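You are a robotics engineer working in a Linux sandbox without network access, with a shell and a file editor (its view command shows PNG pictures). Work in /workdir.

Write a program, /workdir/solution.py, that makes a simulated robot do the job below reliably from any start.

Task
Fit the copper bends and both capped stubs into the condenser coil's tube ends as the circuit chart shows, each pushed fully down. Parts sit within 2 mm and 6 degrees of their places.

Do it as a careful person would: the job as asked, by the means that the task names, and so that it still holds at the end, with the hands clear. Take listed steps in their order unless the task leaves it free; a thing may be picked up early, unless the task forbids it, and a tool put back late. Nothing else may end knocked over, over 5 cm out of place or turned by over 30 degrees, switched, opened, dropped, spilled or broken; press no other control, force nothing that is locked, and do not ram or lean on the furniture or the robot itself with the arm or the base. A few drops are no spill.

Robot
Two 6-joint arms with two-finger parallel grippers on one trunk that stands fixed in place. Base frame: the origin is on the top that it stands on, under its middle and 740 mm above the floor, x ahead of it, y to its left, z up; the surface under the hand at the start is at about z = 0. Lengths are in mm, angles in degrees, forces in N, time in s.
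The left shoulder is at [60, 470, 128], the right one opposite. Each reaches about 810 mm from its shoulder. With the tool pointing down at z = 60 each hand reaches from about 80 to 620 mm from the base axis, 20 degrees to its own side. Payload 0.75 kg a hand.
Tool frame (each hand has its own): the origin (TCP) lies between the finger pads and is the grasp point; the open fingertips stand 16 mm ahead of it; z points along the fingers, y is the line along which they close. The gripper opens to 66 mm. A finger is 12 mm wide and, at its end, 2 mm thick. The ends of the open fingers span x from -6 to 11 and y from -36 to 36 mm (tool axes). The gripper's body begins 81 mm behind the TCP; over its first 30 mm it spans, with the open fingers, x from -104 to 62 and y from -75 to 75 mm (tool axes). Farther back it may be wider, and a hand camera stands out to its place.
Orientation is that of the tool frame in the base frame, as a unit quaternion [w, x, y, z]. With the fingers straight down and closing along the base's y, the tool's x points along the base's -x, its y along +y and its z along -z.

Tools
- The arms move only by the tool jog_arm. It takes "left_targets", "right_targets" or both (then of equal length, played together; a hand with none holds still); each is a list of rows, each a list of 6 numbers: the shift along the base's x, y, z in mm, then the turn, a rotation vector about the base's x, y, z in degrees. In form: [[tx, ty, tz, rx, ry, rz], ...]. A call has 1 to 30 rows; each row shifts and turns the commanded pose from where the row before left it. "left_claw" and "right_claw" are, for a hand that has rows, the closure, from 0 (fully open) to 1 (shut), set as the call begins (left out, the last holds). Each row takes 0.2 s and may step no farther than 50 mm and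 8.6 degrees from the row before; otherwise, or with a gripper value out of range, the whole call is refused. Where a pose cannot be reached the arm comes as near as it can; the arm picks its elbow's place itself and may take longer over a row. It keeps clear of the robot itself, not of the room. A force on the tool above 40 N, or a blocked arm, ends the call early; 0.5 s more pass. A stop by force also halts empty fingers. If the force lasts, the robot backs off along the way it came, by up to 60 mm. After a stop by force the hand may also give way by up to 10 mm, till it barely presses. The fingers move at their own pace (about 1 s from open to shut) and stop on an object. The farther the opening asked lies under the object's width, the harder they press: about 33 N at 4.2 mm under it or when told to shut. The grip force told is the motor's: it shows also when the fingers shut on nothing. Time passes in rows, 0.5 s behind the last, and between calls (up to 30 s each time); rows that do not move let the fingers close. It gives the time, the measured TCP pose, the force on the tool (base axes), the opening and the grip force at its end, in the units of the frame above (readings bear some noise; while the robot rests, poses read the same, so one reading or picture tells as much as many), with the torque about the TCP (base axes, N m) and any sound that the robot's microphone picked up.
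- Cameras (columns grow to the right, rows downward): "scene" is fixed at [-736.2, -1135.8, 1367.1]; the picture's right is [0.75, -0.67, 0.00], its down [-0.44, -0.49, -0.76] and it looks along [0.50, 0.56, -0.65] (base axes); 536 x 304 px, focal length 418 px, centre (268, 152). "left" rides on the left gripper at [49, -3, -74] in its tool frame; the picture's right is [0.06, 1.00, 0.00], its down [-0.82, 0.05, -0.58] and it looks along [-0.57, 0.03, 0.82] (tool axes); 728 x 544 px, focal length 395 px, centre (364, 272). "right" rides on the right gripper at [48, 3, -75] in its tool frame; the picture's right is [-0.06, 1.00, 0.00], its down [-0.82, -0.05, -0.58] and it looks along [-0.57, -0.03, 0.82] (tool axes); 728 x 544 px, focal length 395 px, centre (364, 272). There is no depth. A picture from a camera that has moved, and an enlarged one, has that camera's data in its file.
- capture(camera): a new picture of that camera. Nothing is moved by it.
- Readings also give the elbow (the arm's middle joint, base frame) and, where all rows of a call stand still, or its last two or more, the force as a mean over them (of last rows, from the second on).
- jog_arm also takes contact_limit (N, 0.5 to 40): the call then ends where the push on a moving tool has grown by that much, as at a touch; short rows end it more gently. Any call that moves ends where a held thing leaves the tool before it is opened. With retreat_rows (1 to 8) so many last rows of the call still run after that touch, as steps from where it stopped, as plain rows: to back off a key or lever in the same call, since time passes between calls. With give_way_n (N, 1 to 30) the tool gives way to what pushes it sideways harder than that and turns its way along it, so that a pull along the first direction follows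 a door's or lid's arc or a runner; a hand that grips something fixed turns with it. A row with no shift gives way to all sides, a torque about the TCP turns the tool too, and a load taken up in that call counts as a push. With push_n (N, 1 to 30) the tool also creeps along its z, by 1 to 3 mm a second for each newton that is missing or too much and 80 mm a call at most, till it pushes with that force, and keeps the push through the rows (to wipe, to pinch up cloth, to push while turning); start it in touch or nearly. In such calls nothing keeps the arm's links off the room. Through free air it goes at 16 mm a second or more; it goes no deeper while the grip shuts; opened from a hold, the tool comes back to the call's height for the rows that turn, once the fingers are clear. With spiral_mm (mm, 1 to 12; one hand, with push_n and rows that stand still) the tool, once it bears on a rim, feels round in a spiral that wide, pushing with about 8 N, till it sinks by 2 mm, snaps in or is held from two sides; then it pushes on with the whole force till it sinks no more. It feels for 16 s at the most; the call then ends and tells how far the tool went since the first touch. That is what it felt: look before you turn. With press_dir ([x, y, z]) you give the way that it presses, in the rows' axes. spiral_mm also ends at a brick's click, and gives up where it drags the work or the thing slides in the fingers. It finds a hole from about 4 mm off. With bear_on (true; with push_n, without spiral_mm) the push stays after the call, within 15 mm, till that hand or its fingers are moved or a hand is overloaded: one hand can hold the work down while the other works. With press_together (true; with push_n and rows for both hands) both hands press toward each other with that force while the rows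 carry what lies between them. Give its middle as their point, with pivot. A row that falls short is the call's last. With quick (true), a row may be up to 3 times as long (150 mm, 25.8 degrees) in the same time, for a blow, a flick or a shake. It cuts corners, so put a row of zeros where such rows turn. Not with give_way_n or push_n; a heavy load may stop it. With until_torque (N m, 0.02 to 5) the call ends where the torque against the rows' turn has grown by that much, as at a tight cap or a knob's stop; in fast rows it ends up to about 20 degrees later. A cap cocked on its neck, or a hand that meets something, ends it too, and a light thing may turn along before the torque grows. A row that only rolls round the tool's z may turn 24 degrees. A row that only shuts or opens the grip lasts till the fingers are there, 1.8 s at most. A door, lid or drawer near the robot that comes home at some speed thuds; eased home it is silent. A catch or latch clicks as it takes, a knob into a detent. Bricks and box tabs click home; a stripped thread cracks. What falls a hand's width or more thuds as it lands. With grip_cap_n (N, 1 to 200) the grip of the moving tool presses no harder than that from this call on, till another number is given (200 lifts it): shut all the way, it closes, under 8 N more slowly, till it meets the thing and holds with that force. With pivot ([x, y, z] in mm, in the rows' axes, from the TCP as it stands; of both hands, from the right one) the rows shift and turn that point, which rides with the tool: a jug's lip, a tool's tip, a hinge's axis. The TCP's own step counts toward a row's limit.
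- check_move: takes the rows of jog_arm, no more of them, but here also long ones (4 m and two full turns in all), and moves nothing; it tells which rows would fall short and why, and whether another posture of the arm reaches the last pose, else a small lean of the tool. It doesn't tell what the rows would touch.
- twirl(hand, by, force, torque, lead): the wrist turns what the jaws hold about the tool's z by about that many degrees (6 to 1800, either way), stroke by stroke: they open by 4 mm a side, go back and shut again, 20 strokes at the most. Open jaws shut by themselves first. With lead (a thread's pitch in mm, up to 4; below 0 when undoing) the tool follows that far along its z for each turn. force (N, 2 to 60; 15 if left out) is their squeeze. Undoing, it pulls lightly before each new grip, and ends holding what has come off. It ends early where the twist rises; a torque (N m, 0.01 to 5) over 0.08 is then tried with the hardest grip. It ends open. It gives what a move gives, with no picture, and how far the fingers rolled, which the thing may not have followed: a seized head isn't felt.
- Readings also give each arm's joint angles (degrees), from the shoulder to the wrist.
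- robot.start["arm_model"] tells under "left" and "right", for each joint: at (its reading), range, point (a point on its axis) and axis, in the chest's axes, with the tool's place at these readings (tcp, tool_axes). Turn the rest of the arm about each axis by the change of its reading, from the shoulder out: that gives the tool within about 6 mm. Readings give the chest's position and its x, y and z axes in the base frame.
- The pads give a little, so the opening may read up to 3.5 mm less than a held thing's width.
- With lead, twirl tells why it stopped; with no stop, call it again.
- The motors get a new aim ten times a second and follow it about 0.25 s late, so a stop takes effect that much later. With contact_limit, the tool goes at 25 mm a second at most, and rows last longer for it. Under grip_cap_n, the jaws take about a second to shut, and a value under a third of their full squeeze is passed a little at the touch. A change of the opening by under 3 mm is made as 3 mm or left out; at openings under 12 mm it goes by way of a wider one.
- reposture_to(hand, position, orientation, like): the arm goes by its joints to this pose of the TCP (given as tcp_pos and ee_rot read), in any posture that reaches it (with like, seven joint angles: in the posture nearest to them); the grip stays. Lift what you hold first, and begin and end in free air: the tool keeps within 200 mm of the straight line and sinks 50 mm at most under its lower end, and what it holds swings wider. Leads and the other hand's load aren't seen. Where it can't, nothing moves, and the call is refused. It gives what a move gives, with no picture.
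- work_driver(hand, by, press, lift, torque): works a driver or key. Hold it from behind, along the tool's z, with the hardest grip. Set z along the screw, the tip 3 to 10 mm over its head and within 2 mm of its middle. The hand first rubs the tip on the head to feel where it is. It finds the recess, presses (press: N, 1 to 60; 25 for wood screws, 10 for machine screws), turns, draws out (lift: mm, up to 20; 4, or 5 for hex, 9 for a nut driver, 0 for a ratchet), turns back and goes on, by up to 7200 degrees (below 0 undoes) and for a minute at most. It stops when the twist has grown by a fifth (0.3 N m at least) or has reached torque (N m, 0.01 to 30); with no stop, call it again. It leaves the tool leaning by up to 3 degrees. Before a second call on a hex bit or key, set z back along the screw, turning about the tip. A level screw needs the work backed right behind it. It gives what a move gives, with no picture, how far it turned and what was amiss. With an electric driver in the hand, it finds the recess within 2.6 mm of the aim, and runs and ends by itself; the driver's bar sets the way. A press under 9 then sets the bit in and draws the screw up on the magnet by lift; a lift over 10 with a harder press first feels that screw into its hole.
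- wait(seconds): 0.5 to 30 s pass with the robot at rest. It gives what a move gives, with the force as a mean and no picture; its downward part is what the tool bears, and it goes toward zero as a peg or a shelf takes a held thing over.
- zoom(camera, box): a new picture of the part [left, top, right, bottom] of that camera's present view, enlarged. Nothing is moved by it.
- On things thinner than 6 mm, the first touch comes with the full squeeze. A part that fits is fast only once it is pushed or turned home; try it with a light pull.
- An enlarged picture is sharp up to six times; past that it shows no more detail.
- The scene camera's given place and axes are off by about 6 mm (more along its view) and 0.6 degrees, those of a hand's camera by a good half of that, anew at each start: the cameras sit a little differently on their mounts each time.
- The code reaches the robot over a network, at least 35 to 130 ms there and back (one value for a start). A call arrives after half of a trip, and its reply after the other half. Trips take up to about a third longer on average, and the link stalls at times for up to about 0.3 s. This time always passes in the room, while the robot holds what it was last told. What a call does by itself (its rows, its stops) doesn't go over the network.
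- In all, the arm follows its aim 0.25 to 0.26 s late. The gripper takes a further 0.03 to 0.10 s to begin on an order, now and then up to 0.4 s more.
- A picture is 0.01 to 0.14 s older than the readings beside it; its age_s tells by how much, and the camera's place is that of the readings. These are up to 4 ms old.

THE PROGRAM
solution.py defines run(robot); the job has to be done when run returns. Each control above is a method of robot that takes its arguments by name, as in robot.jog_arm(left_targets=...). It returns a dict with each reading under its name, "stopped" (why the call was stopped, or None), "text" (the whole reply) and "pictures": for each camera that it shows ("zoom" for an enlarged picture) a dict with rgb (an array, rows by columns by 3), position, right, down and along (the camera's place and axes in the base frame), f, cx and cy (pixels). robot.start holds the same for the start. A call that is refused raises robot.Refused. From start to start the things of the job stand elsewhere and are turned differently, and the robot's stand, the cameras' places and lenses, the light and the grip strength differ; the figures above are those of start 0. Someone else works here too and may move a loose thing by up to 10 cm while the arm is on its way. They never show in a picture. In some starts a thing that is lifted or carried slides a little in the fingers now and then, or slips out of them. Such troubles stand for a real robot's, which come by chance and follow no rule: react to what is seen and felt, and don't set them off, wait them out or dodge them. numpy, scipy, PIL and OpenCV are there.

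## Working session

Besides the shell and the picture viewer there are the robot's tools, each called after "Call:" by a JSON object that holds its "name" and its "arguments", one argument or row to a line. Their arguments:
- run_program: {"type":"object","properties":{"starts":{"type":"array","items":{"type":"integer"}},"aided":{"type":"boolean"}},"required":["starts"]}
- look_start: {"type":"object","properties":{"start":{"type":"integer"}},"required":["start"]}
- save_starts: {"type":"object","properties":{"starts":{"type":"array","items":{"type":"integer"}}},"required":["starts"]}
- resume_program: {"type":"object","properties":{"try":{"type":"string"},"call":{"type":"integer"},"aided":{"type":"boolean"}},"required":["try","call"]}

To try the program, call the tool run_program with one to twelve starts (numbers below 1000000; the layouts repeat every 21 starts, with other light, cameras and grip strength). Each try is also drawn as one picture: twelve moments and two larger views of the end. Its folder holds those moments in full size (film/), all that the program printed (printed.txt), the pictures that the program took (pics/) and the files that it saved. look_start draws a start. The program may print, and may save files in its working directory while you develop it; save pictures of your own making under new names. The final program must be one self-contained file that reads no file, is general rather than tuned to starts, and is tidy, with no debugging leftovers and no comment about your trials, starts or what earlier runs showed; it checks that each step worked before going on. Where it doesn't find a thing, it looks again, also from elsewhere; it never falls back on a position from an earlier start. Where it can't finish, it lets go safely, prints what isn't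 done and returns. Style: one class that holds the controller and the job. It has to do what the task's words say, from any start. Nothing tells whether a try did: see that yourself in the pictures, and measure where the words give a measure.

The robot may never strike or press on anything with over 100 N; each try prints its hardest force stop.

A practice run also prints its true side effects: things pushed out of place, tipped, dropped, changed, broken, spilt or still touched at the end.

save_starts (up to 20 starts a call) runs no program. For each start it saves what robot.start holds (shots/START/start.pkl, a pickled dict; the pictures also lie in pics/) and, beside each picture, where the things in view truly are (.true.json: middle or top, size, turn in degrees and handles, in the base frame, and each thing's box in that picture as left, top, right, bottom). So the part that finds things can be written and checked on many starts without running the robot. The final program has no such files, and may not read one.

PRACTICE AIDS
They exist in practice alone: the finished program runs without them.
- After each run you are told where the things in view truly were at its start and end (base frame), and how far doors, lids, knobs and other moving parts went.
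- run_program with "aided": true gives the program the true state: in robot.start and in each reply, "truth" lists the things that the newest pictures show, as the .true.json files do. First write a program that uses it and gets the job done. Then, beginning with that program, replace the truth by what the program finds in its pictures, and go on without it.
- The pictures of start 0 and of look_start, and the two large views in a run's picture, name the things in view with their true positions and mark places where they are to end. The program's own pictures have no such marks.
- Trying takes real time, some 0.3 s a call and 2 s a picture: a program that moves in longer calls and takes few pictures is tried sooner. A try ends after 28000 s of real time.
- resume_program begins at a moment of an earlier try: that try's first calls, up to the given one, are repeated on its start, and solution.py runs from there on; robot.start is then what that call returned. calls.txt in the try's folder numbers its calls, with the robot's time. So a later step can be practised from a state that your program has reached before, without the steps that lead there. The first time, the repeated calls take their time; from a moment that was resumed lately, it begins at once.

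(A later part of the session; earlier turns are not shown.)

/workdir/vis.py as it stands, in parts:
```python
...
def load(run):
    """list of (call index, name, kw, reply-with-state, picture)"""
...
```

```bash
cd /workdir && for f in src/*.py build.sh dev_base.py e3.py; do echo "=== $f"; cat $f; done | head -c 29000
```

```text
=== src/00_head.py
"""Fits the return bends, the crossover and the two stubs into a condenser coil."""
from types import SimpleNamespace as Record

import cv2
import numpy as np
from scipy.spatial.transform import Rotation

HANDS = ("left", "right")
SIDE = {"left": 1, "right": -1}
UP = np.array([0.0, 0.0, 1.0])

PITCH = 38.0
ROW = PITCH * np.sqrt(3) / 2
ENDS = np.array([[(row - 0.5) * ROW, PITCH * (4.75 - i - 0.5 * row), 0] for row in (0, 1) for i in range(10)])
END_RIM, END_BODY, END_FOOT, END_HEIGHT = 8.76, 7.38, 6.91, 17.8
COIL_TOP = 134.0

COPPER, BLUE = 0.085, -0.27
EDGE_REDUNDANCY = 4.0

JOINT_PLAY = np.array([0.2, 0.5, 0.5, 0.25, 0.3, 0.25])
ARM_SPREAD = np.r_[2, 1.2, 1.2, 3.5, 2.5, 3, [3] * 3, [0.4] * 3, [0.4] * 6, 3]
COIL_SPREAD = np.array([40, 80, 4])


=== src/10_geometry.py
# ---------------------------------------------------------------- poses and kinematics

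def unit(v):
    return v / (np.linalg.norm(v, axis=-1, keepdims=True) + 1e-12)


def rot(vector):
    """Rotation matrix of a rotation vector in degrees."""
    return Rotation.from_rotvec(np.radians(np.array(vector, float))).as_matrix()


def rotvec(R):
    return np.degrees(Rotation.from_matrix(R).as_rotvec())


def pose(p=(0, 0, 0), R=np.eye(3)):
    T = np.eye(4)
    T[:3, :3], T[:3, 3] = R, p
    return T


def turn(x=0, y=0, z=0):
    """A pose that rolls about x, then pitches about y, then yaws about z."""
    return pose(R=rot([0, 0, z]) @ rot([0, y, 0]) @ rot([x, 0, 0]))


def inv(T):
    return pose(-T[:3, :3].T @ T[:3, 3], T[:3, :3].T)


def apply(T, points):
    return np.asarray(points, float) @ T[:3, :3].T + T[:3, 3]


def nudge(T, twist, centre=None):
    """T shifted by twist[:3] and turned by twist[3:] about centre (its own origin by default)."""
    centre = T[:3, 3] if centre is None else centre
    R = rot(twist[3:])
    return pose(centre + R @ (T[:3, 3] - centre) + twist[:3], R @ T[:3, :3])


def gap(A, B):
    """The twist that takes pose B to pose A."""
    return np.r_[A[:3, 3] - B[:3, 3], rotvec(A[:3, :3] @ B[:3, :3].T)]


def shifted(T, shift):
    return pose(T[:3, 3] + shift, T[:3, :3])


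def angle_between(a, b):
    return np.degrees(np.arccos(np.clip(unit(a) @ unit(b), -1, 1)))


def arm_of(model, chest):
    """Shoulder, link lengths and joint limits of an arm in the angles that forward() uses."""
    point = np.array(model["point"]) + chest
    upper, fore = point[3] - point[1], point[5] - point[3]
    crook = np.degrees(np.arctan2(upper[:2] @ unit(fore[:2]), upper[2])) - model["at"][1]
    limits = np.array([model["range"][i] for i in (0, 1, 3, 4, 5, 6)])
    limits += np.array([0, crook, -crook, 0, 0, 0])[:, None]
    return Record(shoulder=point[1], upper=np.linalg.norm(upper), fore=np.linalg.norm(fore),
                  hand=np.linalg.norm(model["tcp"] + chest - point[5]), limits=limits)


def forward(arm, q):
    """Tool pose, and a point and the axis of each joint, for heading, shoulder, elbow, roll, pitch, roll."""
    a = np.radians(q)
    c, s = np.cos(a), np.sin(a)
    out, side = np.array([c[0], s[0], 0]), np.array([-s[0], c[0], 0])
    elbow = arm.shoulder + arm.upper * (s[1] * out + c[1] * UP)
    fore = np.sin(a[1] + a[2]) * out + np.cos(a[1] + a[2]) * UP
    below = np.cos(a[1] + a[2]) * out - np.sin(a[1] + a[2]) * UP
    wrist = elbow + arm.fore * fore
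    hinge, below = c[3] * side - s[3] * below, c[3] * below + s[3] * side
    z, x = c[4] * fore + s[4] * below, c[4] * below - s[4] * fore
    R = np.array([c[5] * x + s[5] * hinge, c[5] * hinge - s[5] * x, z]).T
    points = np.array([arm.shoulder, arm.shoulder, elbow, wrist, wrist, wrist])
    return pose(wrist + arm.hand * z, R), points, np.array([UP, side, side, fore, hinge, z])


def inverse(arm, T):
    """Joint angles for a tool pose, elbow up. Out of reach, the elbow comes out straight."""
    y, z = T[:3, 1], T[:3, 2]
    d = T[:3, 3] - arm.hand * z - arm.shoulder
    heading, span = np.arctan2(d[1], d[0]), np.linalg.norm(d)
    lift = np.arccos(np.clip((arm.upper ** 2 + span ** 2 - arm.fore ** 2) / (2 * arm.upper * span), -1, 1))
    shoulder = np.arccos(d[2] / span) - lift
    out = np.array([np.cos(heading), np.sin(heading), 0])
    side = np.array([-out[1], out[0], 0])
    fore = unit(d - arm.upper * (np.sin(shoulder) * out + np.cos(shoulder) * UP))
    below = (fore @ UP) * out - (fore @ out) * UP
    roll = np.arctan2(z @ side, z @ below)
    hinge = np.cos(roll) * side - np.sin(roll) * below
    return np.degrees([heading, shoulder, np.arctan2(fore @ out, fore[2]) - shoulder, roll,
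                       np.arccos(np.clip(fore @ z, -1, 1)), np.arctan2(T[:3, 0] @ hinge, y @ hinge)])


=== src/20_vision.py
# ---------------------------------------------------------------- pictures and outlines

def colours(rgb):
    """Per pixel: brightness, two colour differences, and how far the hue lies toward copper."""
    sharp = cv2.GaussianBlur(rgb.astype(np.float32), (0, 0), 0.6)
    soft = cv2.GaussianBlur(sharp, (0, 0), 0.5)
    warm = (soft[..., 0] - soft[..., 2]) / (soft.sum(2) + 40)
    grey = (soft.sum(2) > 250) & (abs(warm) < 0.07)
    if grey.sum() > 500:
        warm -= np.median(warm[grey])
    return np.dstack([sharp.mean(2), 1.2 * (sharp[..., 0] - sharp[..., 2]),
                      1.2 * (sharp[..., 0] - sharp[..., 1]), warm])


def project(view, points, camera=None):
    camera = view.camera if camera is None else camera
    local = (points - camera[:3, 3]) @ camera[:3, :3]
    return local[..., :2] / np.maximum(local[..., 2:], 1) * view.f + view.centre


def depth(view, points):
    return (points - view.camera[:3, 3]) @ view.camera[:3, 2]


def in_picture(view, points, border=4):
    pixels, size = project(view, points), np.array(view.rgb.shape[1::-1])
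    return (depth(view, points) > 20) & (pixels >= border).all(-1) & (pixels < size - border).all(-1)


def on_level(view, pixels, z, camera=None):
    """Where the rays through these pixels meet the height z."""
    camera = view.camera if camera is None else camera
    flat = (np.asarray(pixels, float) - view.centre) / view.f
    rays = np.concatenate([flat, np.ones_like(flat[..., :1])], -1) @ camera[:3, :3].T
    return camera[:3, 3] + rays * (z - camera[2, 3]) / np.minimum(rays[..., 2:], -1e-3)


def sample(image, pixels):
    """Nearest pixel values, the border repeated."""
    return image[np.clip(np.rint(pixels[..., 1]), 0, image.shape[0] - 1).astype(int),
                 np.clip(np.rint(pixels[..., 0]), 0, image.shape[1] - 1).astype(int)]


def copper_mask(view):
    mask = (view.colours[..., 3] > COPPER).astype(np.uint8)
    return cv2.morphologyEx(mask, cv2.MORPH_CLOSE, np.ones((3, 3), np.uint8))


def blob_centres(mask, least=100):
    hulls = [cv2.convexHull(c) for c in cv2.findContours(mask, cv2.RETR_EXTERNAL, cv2.CHAIN_APPROX_NONE)[0]]
    moments = [m for m in map(cv2.moments, hulls) if m["m00"] > least]
    return np.array([[m["m10"] / m["m00"], m["m01"] / m["m00"]] for m in moments]).reshape(-1, 2)


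def find_edges(view, pixels, normals, reach, blue):
    """Offset along each normal to the nearest outline of copper (or of blue plastic); nan where none is."""
    steps = np.arange(-np.ceil(reach) - 5, np.ceil(reach) + 5.01, 0.5)
    at = (pixels[:, None] + steps[:, None] * normals[:, None]).astype(np.float32)
    profile = cv2.remap(view.colours, at[..., 0], at[..., 1], cv2.INTER_LINEAR, borderMode=cv2.BORDER_REPLICATE)
    hue = np.where(blue[:, None], COPPER + BLUE - profile[..., 3], profile[..., 3])
    k = np.arange(10, len(steps) - 10)
    inside = np.maximum.reduce([hue[:, k - j] for j in (2, 4, 6, 8)])
    outside = np.maximum.reduce([hue[:, k + j] for j in (4, 6, 8)])
    slope = np.pad(np.linalg.norm(profile[:, 2:, :3] - profile[:, :-2, :3], axis=2), ((0, 0), (1, 1)))
    edge = ((inside > COPPER) & (outside < COPPER - 0.02) & (inside - outside > 0.05)
            & (slope[:, k] >= slope[:, k - 1]) & (slope[:, k] > slope[:, k + 1]) & (slope[:, k] > 3))
    score = (edge * np.minimum(slope[:, k], 25) * np.exp(-0.5 * (steps[k] / reach) ** 2)
             * (1 - np.clip(hue[:, k + 3] * 5, 0, 0.8)))
    row, best = np.arange(len(pixels)), k[score.argmax(1)]
    before, peak, after = slope[row, best - 1], slope[row, best], slope[row, best + 1]
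    offset = steps[best] + 0.25 * (before - after) / np.minimum(before - 2 * peak + after, -1e-6)
    return np.where(score.max(1) > 0, offset, np.nan)


def hidden(eye, points, balls):
    """Which points lie behind one of the balls (rows of x, y, z, radius)."""
    if len(balls) == 0 or len(points) == 0:
        return np.zeros(len(points), bool)
    rays, to_ball = unit(points - eye), balls[:, :3] - eye
    along = rays @ to_ball.T
    aside = (to_ball ** 2).sum(1) - along ** 2
    return ((aside < balls[:, 3] ** 2) & (along < np.linalg.norm(points - eye, axis=1)[:, None] + 2)).any(1)


def circle(count):
    a = np.arange(count) * 2 * np.pi / count
    return np.c_[np.cos(a), np.sin(a), 0 * a]


def coil_outline(eye, ends):
    """Points, normals, tangents and weights of the outline of these tube ends, in the coil's frame."""
    centres, ring = ENDS[ends][:, None], circle(28)
    facing = unit((eye - centres)[..., :2])

    def misses(points, below, radius):
        ray = points - eye
        cut = eye + ray * (-below - eye[2]) / ray[..., 2:]
        return np.linalg.norm((cut - centres)[..., :2], axis=-1) > radius + 0.25

    pieces = []
    rim = centres + END_RIM * ring
    seen = np.all([misses(rim, below, END_BODY) for below in (3, 6, 10, 14, END_HEIGHT)], 0)
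    pieces.append((rim, ring, np.cross(ring, UP), 1.0, seen))
    foot = centres + END_FOOT * ring - END_HEIGHT * UP
    seen = misses(foot, 0, END_RIM) & misses(foot, 8, END_BODY) & ((facing * ring[:, :2]).sum(-1) > 0.5)
    pieces.append((foot, ring, np.cross(ring, UP), 0.3, seen))
    across = np.concatenate([-facing[..., 1:], facing[..., :1], 0 * facing[..., :1]], -1) * [[1], [-1]]
    for below in (5, 7, 9, 11):
        flank = centres + END_BODY * across - below * UP
        pieces.append((flank, across, UP, 1.0, misses(flank, 0, END_RIM)))
    columns = [[np.broadcast_to(v, p.shape)[seen] for v in (p, n, t)] + [np.full(seen.sum(), w)]
               for p, n, t, w, seen in pieces]
    points, normals, tangents, weights = (np.concatenate(c) for c in zip(*columns))
    return points, normals, tangents, weights, np.zeros(len(points), bool)


def fit(views, outline, T, spread, centre, reaches, covers=()):
    """Moves pose T so that the outline lies on the edges in the views.

    spread: how far T may be off (mm, degrees about centre), or the inverse of its covariance.
    reaches: search distances of the passes, in mm. covers: balls that may hide the outline."""
    prior = np.diag(1 / np.array(spread, float) ** 2) if np.ndim(spread) == 1 else spread
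    start, total = T, np.zeros(6)
    for reach in reaches:
        found, wanted = [], 0
        for view in views:
            eye = view.camera[:3, 3]
            points, normals, tangents, weights, blue = outline(apply(inv(T), eye))
            world = apply(T, points)
            keep = in_picture(view, world) & (depth(view, world) < 520)
            keep &= sample(view.free, project(view, world)) & ~hidden(eye, world, covers)
            if not keep.any():
                continue
            world, pixels = world[keep], project(view, world[keep])
            along = unit(project(view, world + 0.1 * tangents[keep] @ T[:3, :3].T) - pixels)
            outward = np.c_[-along[:, 1], along[:, 0]]
            side = project(view, world + 0.1 * normals[keep] @ T[:3, :3].T) - pixels
            outward *= np.sign((side * outward).sum(1))[:, None]
            window = max(2.5, reach * view.f / np.median(depth(view, world)))
            offset = find_edges(view, pixels, outward, window, blue[keep])
            good = ~np.isnan(offset)
            wanted += keep.sum()
            found.append((view, points[keep][good], (pixels + offset[:, None] * outward)[good],
                          outward[good], weights[keep][good], window))
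        if sum(len(f[1]) for f in found) < 12:
            return None
        for step in range(5):
            information, pull, close = np.zeros((6, 6)), np.zeros(6), 0
            for view, points, edges, outward, weights, window in found:
                world, R = apply(T, points), view.camera[:3, :3]
                local = (world - view.camera[:3, 3]) @ R
                slide = np.c_[outward, -(outward * local[:, :2]).sum(1) / local[:, 2]] * view.f / local[:, 2:] @ R.T
                jacobian = np.c_[slide, np.radians(np.cross(world - centre - total[:3], slide))]
                error = ((edges - project(view, world)) * outward).sum(1)
                grain = max(0.5, 0.12 * view.f / np.median(local[:, 2])) if len(local) else 1
                scale = max(grain, 0.5 * window * 0.7 ** step)
                weight = weights / (1 + (error / scale) ** 2) / scale ** 2
                information += jacobian.T @ (jacobian * weight[:, None]) / EDGE_REDUNDANCY
                pull += jacobian.T @ (weight * error) / EDGE_REDUNDANCY
                close += (abs(error) < 2.4 * grain).sum()
            total += np.linalg.solve(information + prior, pull - prior @ total)
            T = nudge(start, total, centre)
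    return Record(pose=T, information=information, count=close, share=close / wanted, moved=total, found=found)


=== src/40_core.py
class CoilFitter:
    """Drives both arms and does the job."""

    def __init__(self, robot):
        self.robot = robot
        self.state = dict(robot.start)
        chest = np.array(self.state["chest position"])
        self.arm = {h: arm_of(self.state["arm_model"][h], chest) for h in HANDS}
        self.mount = {h: inv(self.reading(h)) @ self.camera_of(self.state["pictures"][h]) for h in HANDS}
        self.play = {h: np.zeros(6) for h in HANDS}
        self.flaws = {h: np.zeros(len(ARM_SPREAD)) for h in HANDS}
        self.coil = self.coil_guess = pose([280, 0, COIL_TOP])
        self.sightings = []
        self.doubt = np.diag(np.r_[ARM_SPREAD, ARM_SPREAD, COIL_SPREAD] ** 2)

    # ------------------------------------------------------------ readings and calibration

    def call(self, name, **arguments):
        reply = getattr(self.robot, name)(**arguments)
        self.state.update({key: value for key, value in reply.items() if key != "pictures"})
        return reply

    @staticmethod
    def camera_of(picture):
        u, _, v = np.linalg.svd(np.array([picture["right"], picture["down"], picture["along"]]).T)
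        return pose(picture["position"], u @ v)

    def reading(self, hand):
        """The tool pose as the motors tell it."""
        w, x, y, z = self.state[hand + "_ee_rot"]
        return pose(self.state[hand + "_tcp_pos"], Rotation.from_quat([x, y, z, w]).as_matrix())

    def joints(self, hand):
        return inverse(self.arm[hand], self.reading(hand))

    def true_pose(self, hand, q, flaws=None):
        """Where the tool really is at these joint readings."""
        flaws = self.flaws[hand] if flaws is None else flaws
        return shifted(forward(self.arm[hand], q + flaws[:6] + flaws[12:18] * q / 100)[0], flaws[18] * UP)

    def tool(self, hand):
        return self.true_pose(hand, self.joints(hand))

    def joints_for(self, hand, T):
        """The joint readings at which the tool really is at T."""
        flaws = self.flaws[hand]
        return (inverse(self.arm[hand], shifted(T, -flaws[18] * UP)) - flaws[:6]) / (1 + flaws[12:18] / 100)

    def eye(self, hand):
        """The hand camera's real pose in the tool frame."""
        return nudge(self.mount[hand], self.flaws[hand][6:12])

    def camera_model(self, hand, q):
        """The camera's pose at these joint readings, how it changes with each calibration value, and its scatter."""
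        flaws = self.flaws[hand]
        tool, points, axes = forward(self.arm[hand], q + flaws[:6] + flaws[12:18] * q / 100)
        camera, R = tool @ self.eye(hand), tool[:3, :3]
        by_joint = np.vstack([np.radians(np.cross(axes, camera[:3, 3] - points)).T, axes.T])
        jacobian, at = np.zeros((6, len(self.doubt))), HANDS.index(hand) * len(flaws)
        jacobian[:, at:at + len(flaws)] = np.c_[by_joint, np.kron(np.eye(2), R), by_joint * q / 100, np.eye(6)[2]]
        jacobian[:2, -3:-1] = -np.eye(2)
        jacobian[:, -1] = -np.r_[np.radians(np.cross(UP, camera[:3, 3] - self.coil[:3, 3])), UP]
        scatter = by_joint @ by_joint.T * 0.06 ** 2 + np.diag([0.25] * 3 + [0.08] * 3) ** 2
        return shifted(camera, flaws[18] * UP), jacobian, scatter

    def calibrate(self):
        """Fits both arms' flaws and the coil's place to all sightings of the coil."""
        prior = np.diag(1 / np.r_[ARM_SPREAD, ARM_SPREAD, COIL_SPREAD] ** 2)
        for _ in range(3):
            values = np.r_[self.flaws["left"], self.flaws["right"], gap(self.coil, self.coil_guess)[[0, 1, 5]]]
            normal, pull = prior.copy(), -prior @ values
            for seen in self.sightings:
                camera, jacobian, scatter = self.camera_model(seen.hand, seen.q)
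                error, weight = gap(self.coil @ seen.camera, camera), np.linalg.inv(seen.noise + scatter)
                if len(self.sightings) > 8 and seen is not self.sightings[-1]:
                    weight /= 1 + error @ weight @ error / 30
                normal += jacobian.T @ weight @ jacobian
                pull += jacobian.T @ weight @ error
            self.doubt = np.linalg.inv(normal)
            values += self.doubt @ pull
            self.flaws = dict(zip(HANDS, values[:-3].reshape(2, -1)))
            self.coil = nudge(self.coil_guess, np.r_[values[-3:-1], 0, 0, 0, values[-1]])

    # ------------------------------------------------------------ moving

    def jog(self, hand, path, rest=0, **options):
        """Takes the joints along a path of readings, making up for the play that friction gives them."""
        arm, before = self.arm[hand], self.joints(hand)
        aim, last, play, rows = before, before, self.play[hand], []
        for q in path:
            wanted = np.where(abs(q - last) > 0.04, np.sign(q - last) * JOINT_PLAY, play)
            following = aim + (q - last) + (wanted - play)
            rows.append(gap(forward(arm, following)[0], forward(arm, aim)[0]))
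            aim, last, play = following, q, wanted
        rows += [np.zeros(6)] * rest
        stopped = None
        for at in range(0, len(rows), 30):
            stopped = self.call("jog_arm", **{hand + "_targets": np.round(rows[at:at + 30], 4).tolist()},
                                **options)["stopped"]
            if stopped:
                break
        left = self.play[hand] + aim - self.joints(hand)
        self.play[hand] = np.zeros(6) if stopped else np.clip(left, -JOINT_PLAY, JOINT_PLAY)
        return stopped

    def straight(self, hand, T, step=20):
        """Joint readings along the straight way from the tool's pose to T."""
        start = self.tool(hand)
        twist = gap(T, start)
        count = int(np.ceil(max(np.linalg.norm(twist[:3]) / step, np.linalg.norm(twist[3:]) / 6, 1e-3)))
        return [self.joints_for(hand, nudge(start, twist * k / count)) for k in range(1, count + 1)]

    def swing(self, hand, first, last):
        """Joint readings along the even way from one posture to another."""
        arm, count = self.arm[hand], 8
        ways = [forward(arm, first + (last - first) * k / count)[0] for k in range(count + 1)]
        steps = np.array([gap(b, a) for a, b in zip(ways, ways[1:])]) * count
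        count = int(np.ceil(max(np.linalg.norm(steps[:, :3], axis=1).max() / 32,
                                np.linalg.norm(steps[:, 3:], axis=1).max() / 7, 1e-3)))
        return [first + (last - first) * k / count for k in range(1, count + 1)]

    def grip(self, hand, width, **options):
        """Opens or shuts the fingers to this width."""
        self.call("jog_arm", **{hand + "_targets": [[0.0] * 6], hand + "_claw": float(np.clip(1 - width / 66, 0, 1))},
                  **options)

    # ------------------------------------------------------------ looking

    def look(self, hand, box=None):
        """A picture from a hand's camera, placed by the calibration."""
        if box is None:
            picture = self.call("capture", camera=hand)["pictures"][hand]
        else:
            picture = self.call("zoom", camera=hand, box=box)["pictures"]["zoom"]
        q = inverse(self.arm[hand], self.camera_of(picture) @ inv(self.mount[hand]))
        view = Record(hand=hand, q=q, rgb=picture["rgb"], colours=colours(picture["rgb"]), f=picture["f"],
                      centre=np.array([picture["cx"], picture["cy"]]) - 0.5, camera=self.camera_model(hand, q)[0])
        dark = (view.colours[..., 0] < 48) & (view.colours[..., 3] < COPPER)
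        view.free = cv2.dilate(cv2.erode(dark.astype(np.uint8), np.ones((9, 9))), np.ones((13, 13))) == 0
        return view

    def match_grid(self, view, span):
        """Lays the grid of tube ends over the copper blobs of a view. Gives the coil's pose as seen, or None."""
        blobs, middles = blob_centres(copper_mask(view)), apply(self.coil, ENDS - 7 * UP)
        best, eye = (3, None), view.camera[:3, 3]
        if len(blobs) < 4:
            return None
        for rise in (-15, 0, 15):
            spots = on_level(view, blobs, middles[0, 2] + rise)[:, :2]
            for yaw in range(-9, 10, 3):
                T = nudge(self.coil, np.array([0, 0, rise, 0, 0, yaw]))
                grid = apply(T, ENDS - 7 * UP)
                for shift in (spots[:, None] - grid[:, :2]).reshape(-1, 2):
                    if (abs(shift) < span).all():
                        moved = grid + np.r_[shift, 0]
                        near = np.linalg.norm(moved[:, None, :2] - spots, axis=2).min(1)
                        shown = in_picture(view, moved, 20) & sample(view.free, project(view, moved))
                        score = np.exp(-0.5 * (near / 5) ** 2).sum() - (shown & (near > 14)).sum()
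                        if score > best[0]:
                            best = (score, shifted(T, np.r_[shift, 0]))
        start, total = best[1], np.zeros(6)
        if start is None:
            return None
        prior = np.diag(1 / np.array([15, 15, 15, 4, 4, 4]) ** 2)
        for scale in (4, 4, 4, 2, 2, 2):
            middles = apply(nudge(start, total, eye), ENDS - 7 * UP)
            pixels, size = project(view, middles), depth(view, middles)[:, None] / view.f
            errors = (blobs[np.linalg.norm(pixels[:, None] - blobs, axis=2).argmin(1)] - pixels) * size
            near = np.linalg.norm(errors, axis=1)
            weight = np.repeat((near < 12) * in_picture(view, middles, 15) / (1 + (near / scale) ** 2) / 2, 2)
            jacobian = np.array([((project(view, apply(nudge(start, total + d, eye), ENDS - 7 * UP)) - pixels)
                                  * size).ravel() / 0.01 for d in np.eye(6) * 0.01]).T
            total += np.linalg.solve(jacobian.T @ (jacobian * weight[:, None]) + prior,
                                     jacobian.T @ (weight * errors.ravel()) - prior @ total)
        return nudge(start, total, eye)

    def sight_coil(self, view, span=None, covers=(), ends=np.arange(20)):
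        """Finds the coil in a view, places the view's camera by it and adds that to the calibration."""
        _, jacobian, scatter = self.camera_model(view.hand, view.q)
        doubt = jacobian @ self.doubt @ jacobian.T + scatter
        start = self.coil if span is None else self.match_grid(view, span)
        if start is None:
            return False
        spread = np.linalg.inv(4 * doubt) if span is None else [10, 10, 10, 3, 3, 3]
        result = fit([view], lambda eye: coil_outline(eye, ends), start, spread, view.camera[:3, 3],
                     (3, 2, 1, 0.8), covers)
        if result is None or result.count < 40 or result.share < 0.45:
            return False
        camera = inv(result.pose) @ view.camera
        noise = np.linalg.inv(result.information + np.diag(1 / np.array([30, 30, 30, 10, 10, 10]) ** 2))
        error = gap(self.coil @ camera, view.camera)
        view.fit, view.chi = result, error @ np.linalg.solve(doubt + noise, error)
        if view.chi > 60:
            return False
        self.sightings.append(Record(hand=view.hand, q=view.q, camera=camera, noise=noise))
        self.calibrate()
        model = self.camera_model(view.hand, view.q)[0]
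        view.camera = nudge(model, scatter @ np.linalg.solve(scatter + noise, gap(self.coil @ camera, model)))
        return True

=== build.sh
#!/bin/bash
# build.sh exp.py : dev solution ; build.sh : final
cd /workdir
cat src/[0-8]*.py > core.py
if [ -n "$1" ]; then cat core.py dev_base.py "$@" > solution.py; else cat src/*.py > solution.py; fi
python3 -m pyflakes solution.py 2>/dev/null | head -20; python3 -c "import solution"
=== dev_base.py

import pickle, time, sys, traceback, builtins
np.set_printoptions(precision=2, suppress=True, linewidth=220)
DOWN = turn(y=180)
_LOG = []
def say(*a):
    s = ' '.join(str(x) for x in a); _LOG.append(s)
class Dev(CoilFitter):
    def __init__(self, robot):
        self.n = 0; self.views = []; self.calls = []; self.start_truth = robot.start.get('truth')
        super().__init__(robot)
    def call(self, name, **kw):
        r = super().call(name, **kw); self.n += 1
        self.calls.append((name, kw, {k: v for k, v in r.items() if k not in ('pictures', 'truth')}))
        if r.get('stopped'): say(self.n, 'STOP', r['stopped'][:150])
        return r
    def look(self, hand, *a, **k):
        v = super().look(hand, *a, **k); v.n = self.n; v.state = {k: x for k, x in self.state.items() if k not in ('pictures', 'arm_model', 'text')}
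        self.views.append(v); return v
    def save(self):
        vs = []
        for v in self.views:
            d = {k: x for k, x in vars(v).items() if k not in ('rgb', 'colours', 'free', 'fit')}
            d['free'] = np.packbits(v.free); vs.append(d)
        keep = {k: x for k, x in vars(self).items() if k not in ('robot', 'views', 'state')}
        keep['state'] = {k: x for k, x in self.state.items() if k != 'pictures'}
        pickle.dump(dict(views=vs, me=keep), open('dev.pkl', 'wb'))
        open('log.txt', 'w').write('\n'.join(_LOG) + '\n')
def run(robot):
    me = Exp(robot)
    try: me.main()
    except Exception: say(traceback.format_exc()); print(traceback.format_exc()[-700:])
    me.save()
=== e3.py
class Exp(Dev):
    def go(self,h,T,rest=2):
        self.jog(h,self.swing(h,self.joints(h),self.joints_for(h,T)),rest=rest)
    def aim(self,h,eye,at,roll=0):
        z=unit(np.array(at,float)-eye); x=unit(np.cross(z,-UP if abs(z[2])<.95 else [1,0,0])); 
        C=pose(eye,np.array([x,np.cross(z,x),z]).T)@turn(z=roll)@turn(x=-22)
        return C@inv(self.eye(h))
    def zoom_at(self,h,X,k=3):
        v=Record(camera=self.tool(h)@self.eye(h),f=394.6,centre=np.array([364,272])); u=project(v,np.array(X,float)); w=np.array([364,272])/k
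        u=np.clip(u,w,np.array([728,544])-w); return self.look(h,[int(a) for a in np.r_[u-w,u+w]])
    def cal(self):
        for h in HANDS: self.go(h,pose([240,SIDE[h]*400,320])@DOWN)
        for h in HANDS:
            s=SIDE[h]
            for k,(p,yaw,pitch) in enumerate([((-25,150,290),0,0),((-20,90,215),0,0),((0,130,200),-90,0),((20,60,210),-170,-10),((0,20,200),70,0),((-40,170,230),-50,10)]):
                c=self.coil[:3,3]
                self.go(h,pose([c[0]+p[0],c[1]+s*p[1],p[2]])@turn(z=s*yaw)@turn(y=pitch)@DOWN if k!=4 else pose([c[0],c[1]+s*40,200])@turn(z=s*70)@DOWN)
                v=self.look(h); ok=self.sight_coil(v,span=(np.array([70,130]) if not self.sightings else 45) if k==0 else 18 if k<3 else None)
                say(h,k,ok,getattr(v,'chi',None),v.fit.count if hasattr(v,'fit') else None,round(v.fit.share,2) if hasattr(v,'fit') else None,self.coil[:3,3],self.flaws[h][:12],self.flaws[h][18])
            self.go(h,pose([240,s*250,300])@DOWN); self.go(h,pose([240,s*400,320])@DOWN)
    def main(self):
        self.cal(); rng=np.random.default_rng(0); h='left'
        for base in ([280,150,200],[280,20,200]):
            T=pose(base)@turn(z=-60)@DOWN; self.go(h,T)
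            for k in range(8):
                T=nudge(T,np.r_[rng.normal(size=2)*2,-2 if k%2 else 0,0,0,0]); es=[]
                for it in range(3):
                    q0=self.joints(h); qt=self.joints_for(h,T); self.jog(h,[qt],rest=1); es.append(gap(self.tool(h),T)[:3].round(1))
                    if it==0: jj=(qt-q0,self.joints(h)-qt)
                say(es[0],es[1],es[2],'want',jj[0],'err',jj[1])
        # pictures of the left gripper by the right camera
        self.go('right',self.aim('right',[250,-250,330],[250,100,290],180))
        for yaw,w in ((-90,66),(0,66),(-90,13),(-180,13)):
            self.grip('left',w); self.go('left',pose([250,100,230])@turn(z=yaw)@DOWN); self.zoom_at('right',[250,100,290],2.4); self.
```

```bash
cd /workdir && tail -c 1500 e3.py; cat mont.py; cd runs/008_start1/pics && python3 ../../../mont.py ../../../tmp/m1.png 2 1 107_zoom.png 112_zoom.png 116_zoom.png 121_zoom.png 108_left.png 117_left.png
```

```text
or it in range(3):
                    q0=self.joints(h); qt=self.joints_for(h,T); self.jog(h,[qt],rest=1); es.append(gap(self.tool(h),T)[:3].round(1))
                    if it==0: jj=(qt-q0,self.joints(h)-qt)
                say(es[0],es[1],es[2],'want',jj[0],'err',jj[1])
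        # pictures of the left gripper by the right camera
        self.go('right',self.aim('right',[250,-250,330],[250,100,290],180))
        for yaw,w in ((-90,66),(0,66),(-90,13),(-180,13)):
            self.grip('left',w); self.go('left',pose([250,100,230])@turn(z=yaw)@DOWN); self.zoom_at('right',[250,100,290],2.4); self.look('left')
        self.go('left',pose([240,400,320])@DOWN)
        self.go('right',self.aim('right',[280,-200,330],[0,0,200],180)); self.look('right')
        self.go('right',self.aim('right',[200,-100,300],[60,470,100],180)); self.zoom_at('right',[60,470,100],2.5)
        self.go('right',pose([240,-400,320])@DOWN); self.grip('right',66); self.grip('left',66)
        for t in self.start_truth:
            if 'chart' in t['name'] or 'leaflet' in t['name']: continue
            c=np.array(t['centre']); h='left' if c[1]>0 else 'right'
            if np.hypot(*c[:2])<200: continue
            T=pose(c*[1,1,0]+[-40,0,200])@DOWN; self.go(h,T); self.zoom_at(h,c,4)
            if 'short' not in t['name']:
                self.go(h,pose(c*[1,1,0]+[50,0,150])@turn(z=180*SIDE[h]*-.95)@turn(y=-5)@DOWN if 0 else pose(c*[1,1,0]+[-110,0,110])@turn(y=-25)@DOWN); self.zoom_at(h,c,2.5); self.go(h,T)
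import sys, cv2, numpy as np
def mont(files,out,cols=3,scale=1.0):
    ims=[cv2.imread(f) if isinstance(f,str) else f for f in files]
    if scale!=1: ims=[cv2.resize(i,None,fx=scale,fy=scale,interpolation=cv2.INTER_AREA if scale<1 else cv2.INTER_CUBIC) for i in ims]
    H=max(i.shape[0] for i in ims); W=max(i.shape[1] for i in ims)
    rows=(len(ims)+cols-1)//cols
    M=np.zeros((rows*H,cols*W,3),np.uint8)
    for k,i in enumerate(ims):
        i=i.copy()
        if isinstance(files[k],str): cv2.putText(i,files[k].split('/')[-1][:-4],(3,14),0,0.5,(0,255,255),1)
        M[k//cols*H:k//cols*H+i.shape[0],k%cols*W:k%cols*W+i.shape[1]]=i
    cv2.imwrite(out,M)
if __name__=='__main__':
    mont(sys.argv[4:],sys.argv[1],int(sys.argv[2]),float(sys.argv[3]))
def scatter(x,y,c=None,title='',W=260,H=200):
    im=np.full((H,W,3),255,np.uint8); x=np.asarray(x,float); y=np.asarray(y,float)
    cols=[(200,0,0),(0,150,0),(0,0,220),(160,0,160),(0,140,200),(120,120,0),(0,0,0),(120,120,120)]
    x0,x1,y0,y1=x.min(),x.max()+1e-9,y.min(),y.max()+1e-9
    for i in range(len(x)):
        cv2.circle(im,(int(8+(x[i]-x0)/(x1-x0)*(W-16)),int(H-8-(y[i]-y0)/(y1-y0)*(H-30))),2,cols[c[i]%8] if c is not None else cols[0],-1)
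    cv2.putText(im,f'{title} x[{x0:.1f},{x1:.1f}] y[{y0:.2f},{y1:.2f}]',(2,12),0,.38,(0,0,0),1); im[-1]=0; im[:,-1]=0
    return im
```

View /workdir/tmp/m1.png

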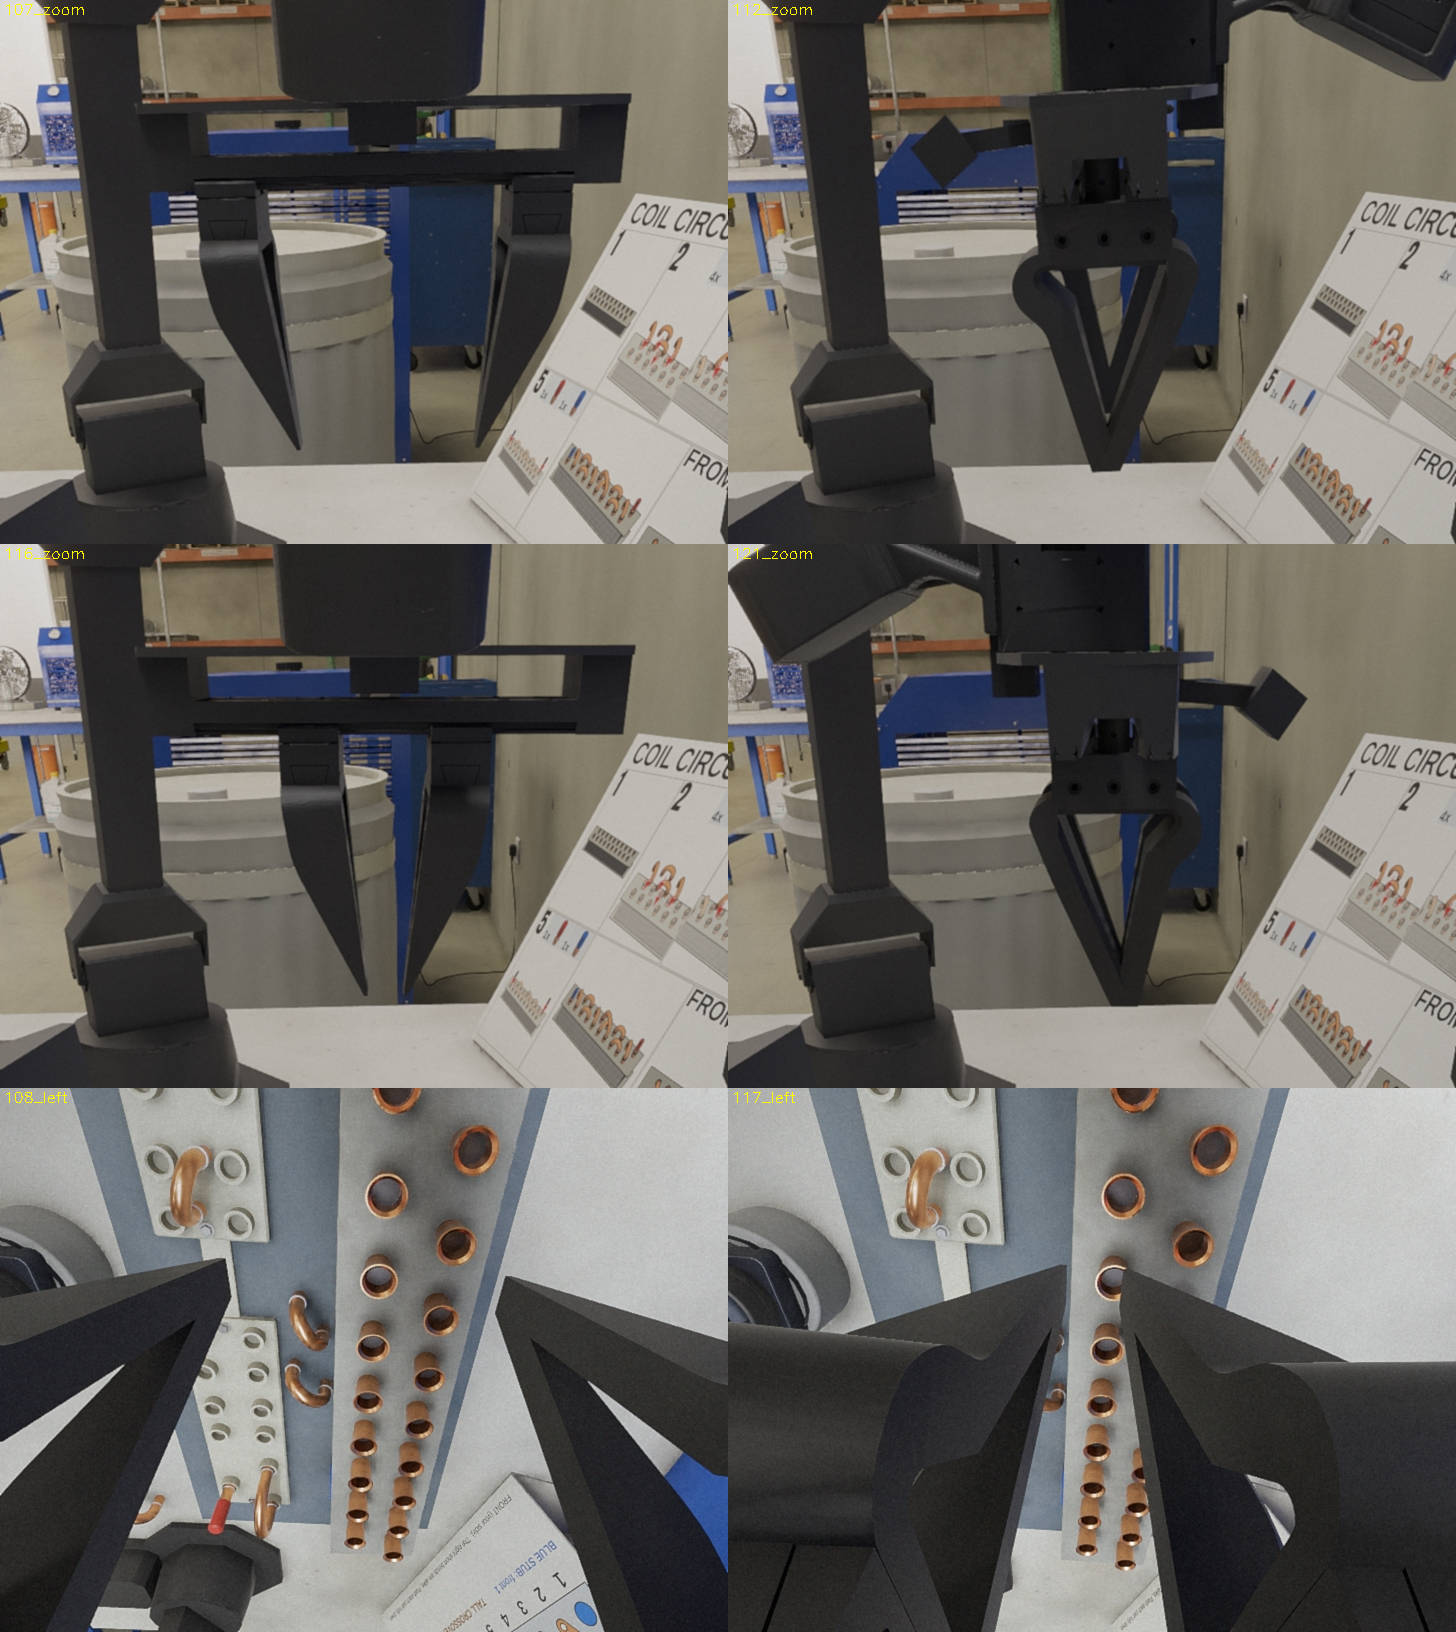

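```bash
cd /workdir/runs/008_start1/pics && python3 ../../../mont.py ../../../tmp/m1.png 4 0.6 126_right.png 128_zoom.png 13[469]_zoom.png 14*_zoom.png 15*_zoom.png 16*_zoom.png; python3 - <<'E'
import pickle,numpy as np
d=pickle.load(open('../dev.pkl','rb'))
for t in d['me']['start_truth']: print(t)
E
```

```text
{'name': 'short copper bend', 'centre': [217.0, 246.0, 22.0], 'size': [51.0, 13.0, 43.0], 'yaw': 120.0, 'tilt': 0, 'foot_top_z': [0.0, 43.0]}
{'name': 'short copper bend', 'centre': [233.0, 177.0, 22.0], 'size': [51.0, 13.0, 43.0], 'yaw': 95.0, 'tilt': 0, 'foot_top_z': [0.0, 43.0]}
{'name': 'short copper bend', 'centre': [127.0, 345.0, 6.0], 'size': [51.0, 13.0, 43.0], 'yaw': -62.0, 'tilt': 91, 'foot_top_z': [0.0, 13.0]}
{'name': 'short copper bend', 'centre': [50.0, 240.0, 22.0], 'size': [51.0, 13.0, 43.0], 'yaw': -131.0, 'tilt': 0, 'foot_top_z': [0.0, 43.0]}
{'name': 'short copper bend', 'centre': [-1.0, -304.0, 22.0], 'size': [51.0, 13.0, 43.0], 'yaw': -33.0, 'tilt': 0, 'foot_top_z': [0.0, 43.0]}
{'name': 'short copper bend', 'centre': [215.0, -29.0, 22.0], 'size': [51.0, 13.0, 43.0], 'yaw': -58.0, 'tilt': 0, 'foot_top_z': [0.0, 43.0]}
{'name': 'short copper bend', 'centre': [139.0, 76.0, 32.0], 'size': [51.0, 13.0, 43.0], 'yaw': -105.0, 'tilt': 0, 'foot_top_z': [10.0, 53.0]}
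{'name': 'short copper bend', 'centre': [213.0, -96.0, 22.0], 'size': [51.0, 13.0, 43.0], 'yaw': -37.0, 'tilt': 0, 'foot_top_z': [0.0, 43.0]}
{'name': 'tall copper crossover', 'centre': [164.0, -258.0, 43.0], 'size': [79.0, 13.0, 66.0], 'yaw': -90.0, 'tilt': 0, 'foot_top_z': [10.0, 76.0]}
{'name': 'blue outlet stub', 'centre': [116.0, 260.0, 42.0], 'size': [16.0, 16.0, 64.0], 'yaw': -90.0, 'tilt': 0, 'foot_top_z': [10.0, 74.0]}
{'name': 'red inlet stub', 'centre': [116.0, -260.0, 42.0], 'size': [16.0, 16.0, 64.0], 'yaw': -90.0, 'tilt': 0, 'foot_top_z': [10.0, 74.0]}
{'name': 'circuit chart', 'centre': [481.0, -458.0, 133.0], 'size': [420.0, 193.0, 265.0], 'yaw': -107.0, 'tilt': 0, 'foot_top_z': [0.0, 265.0]}
```

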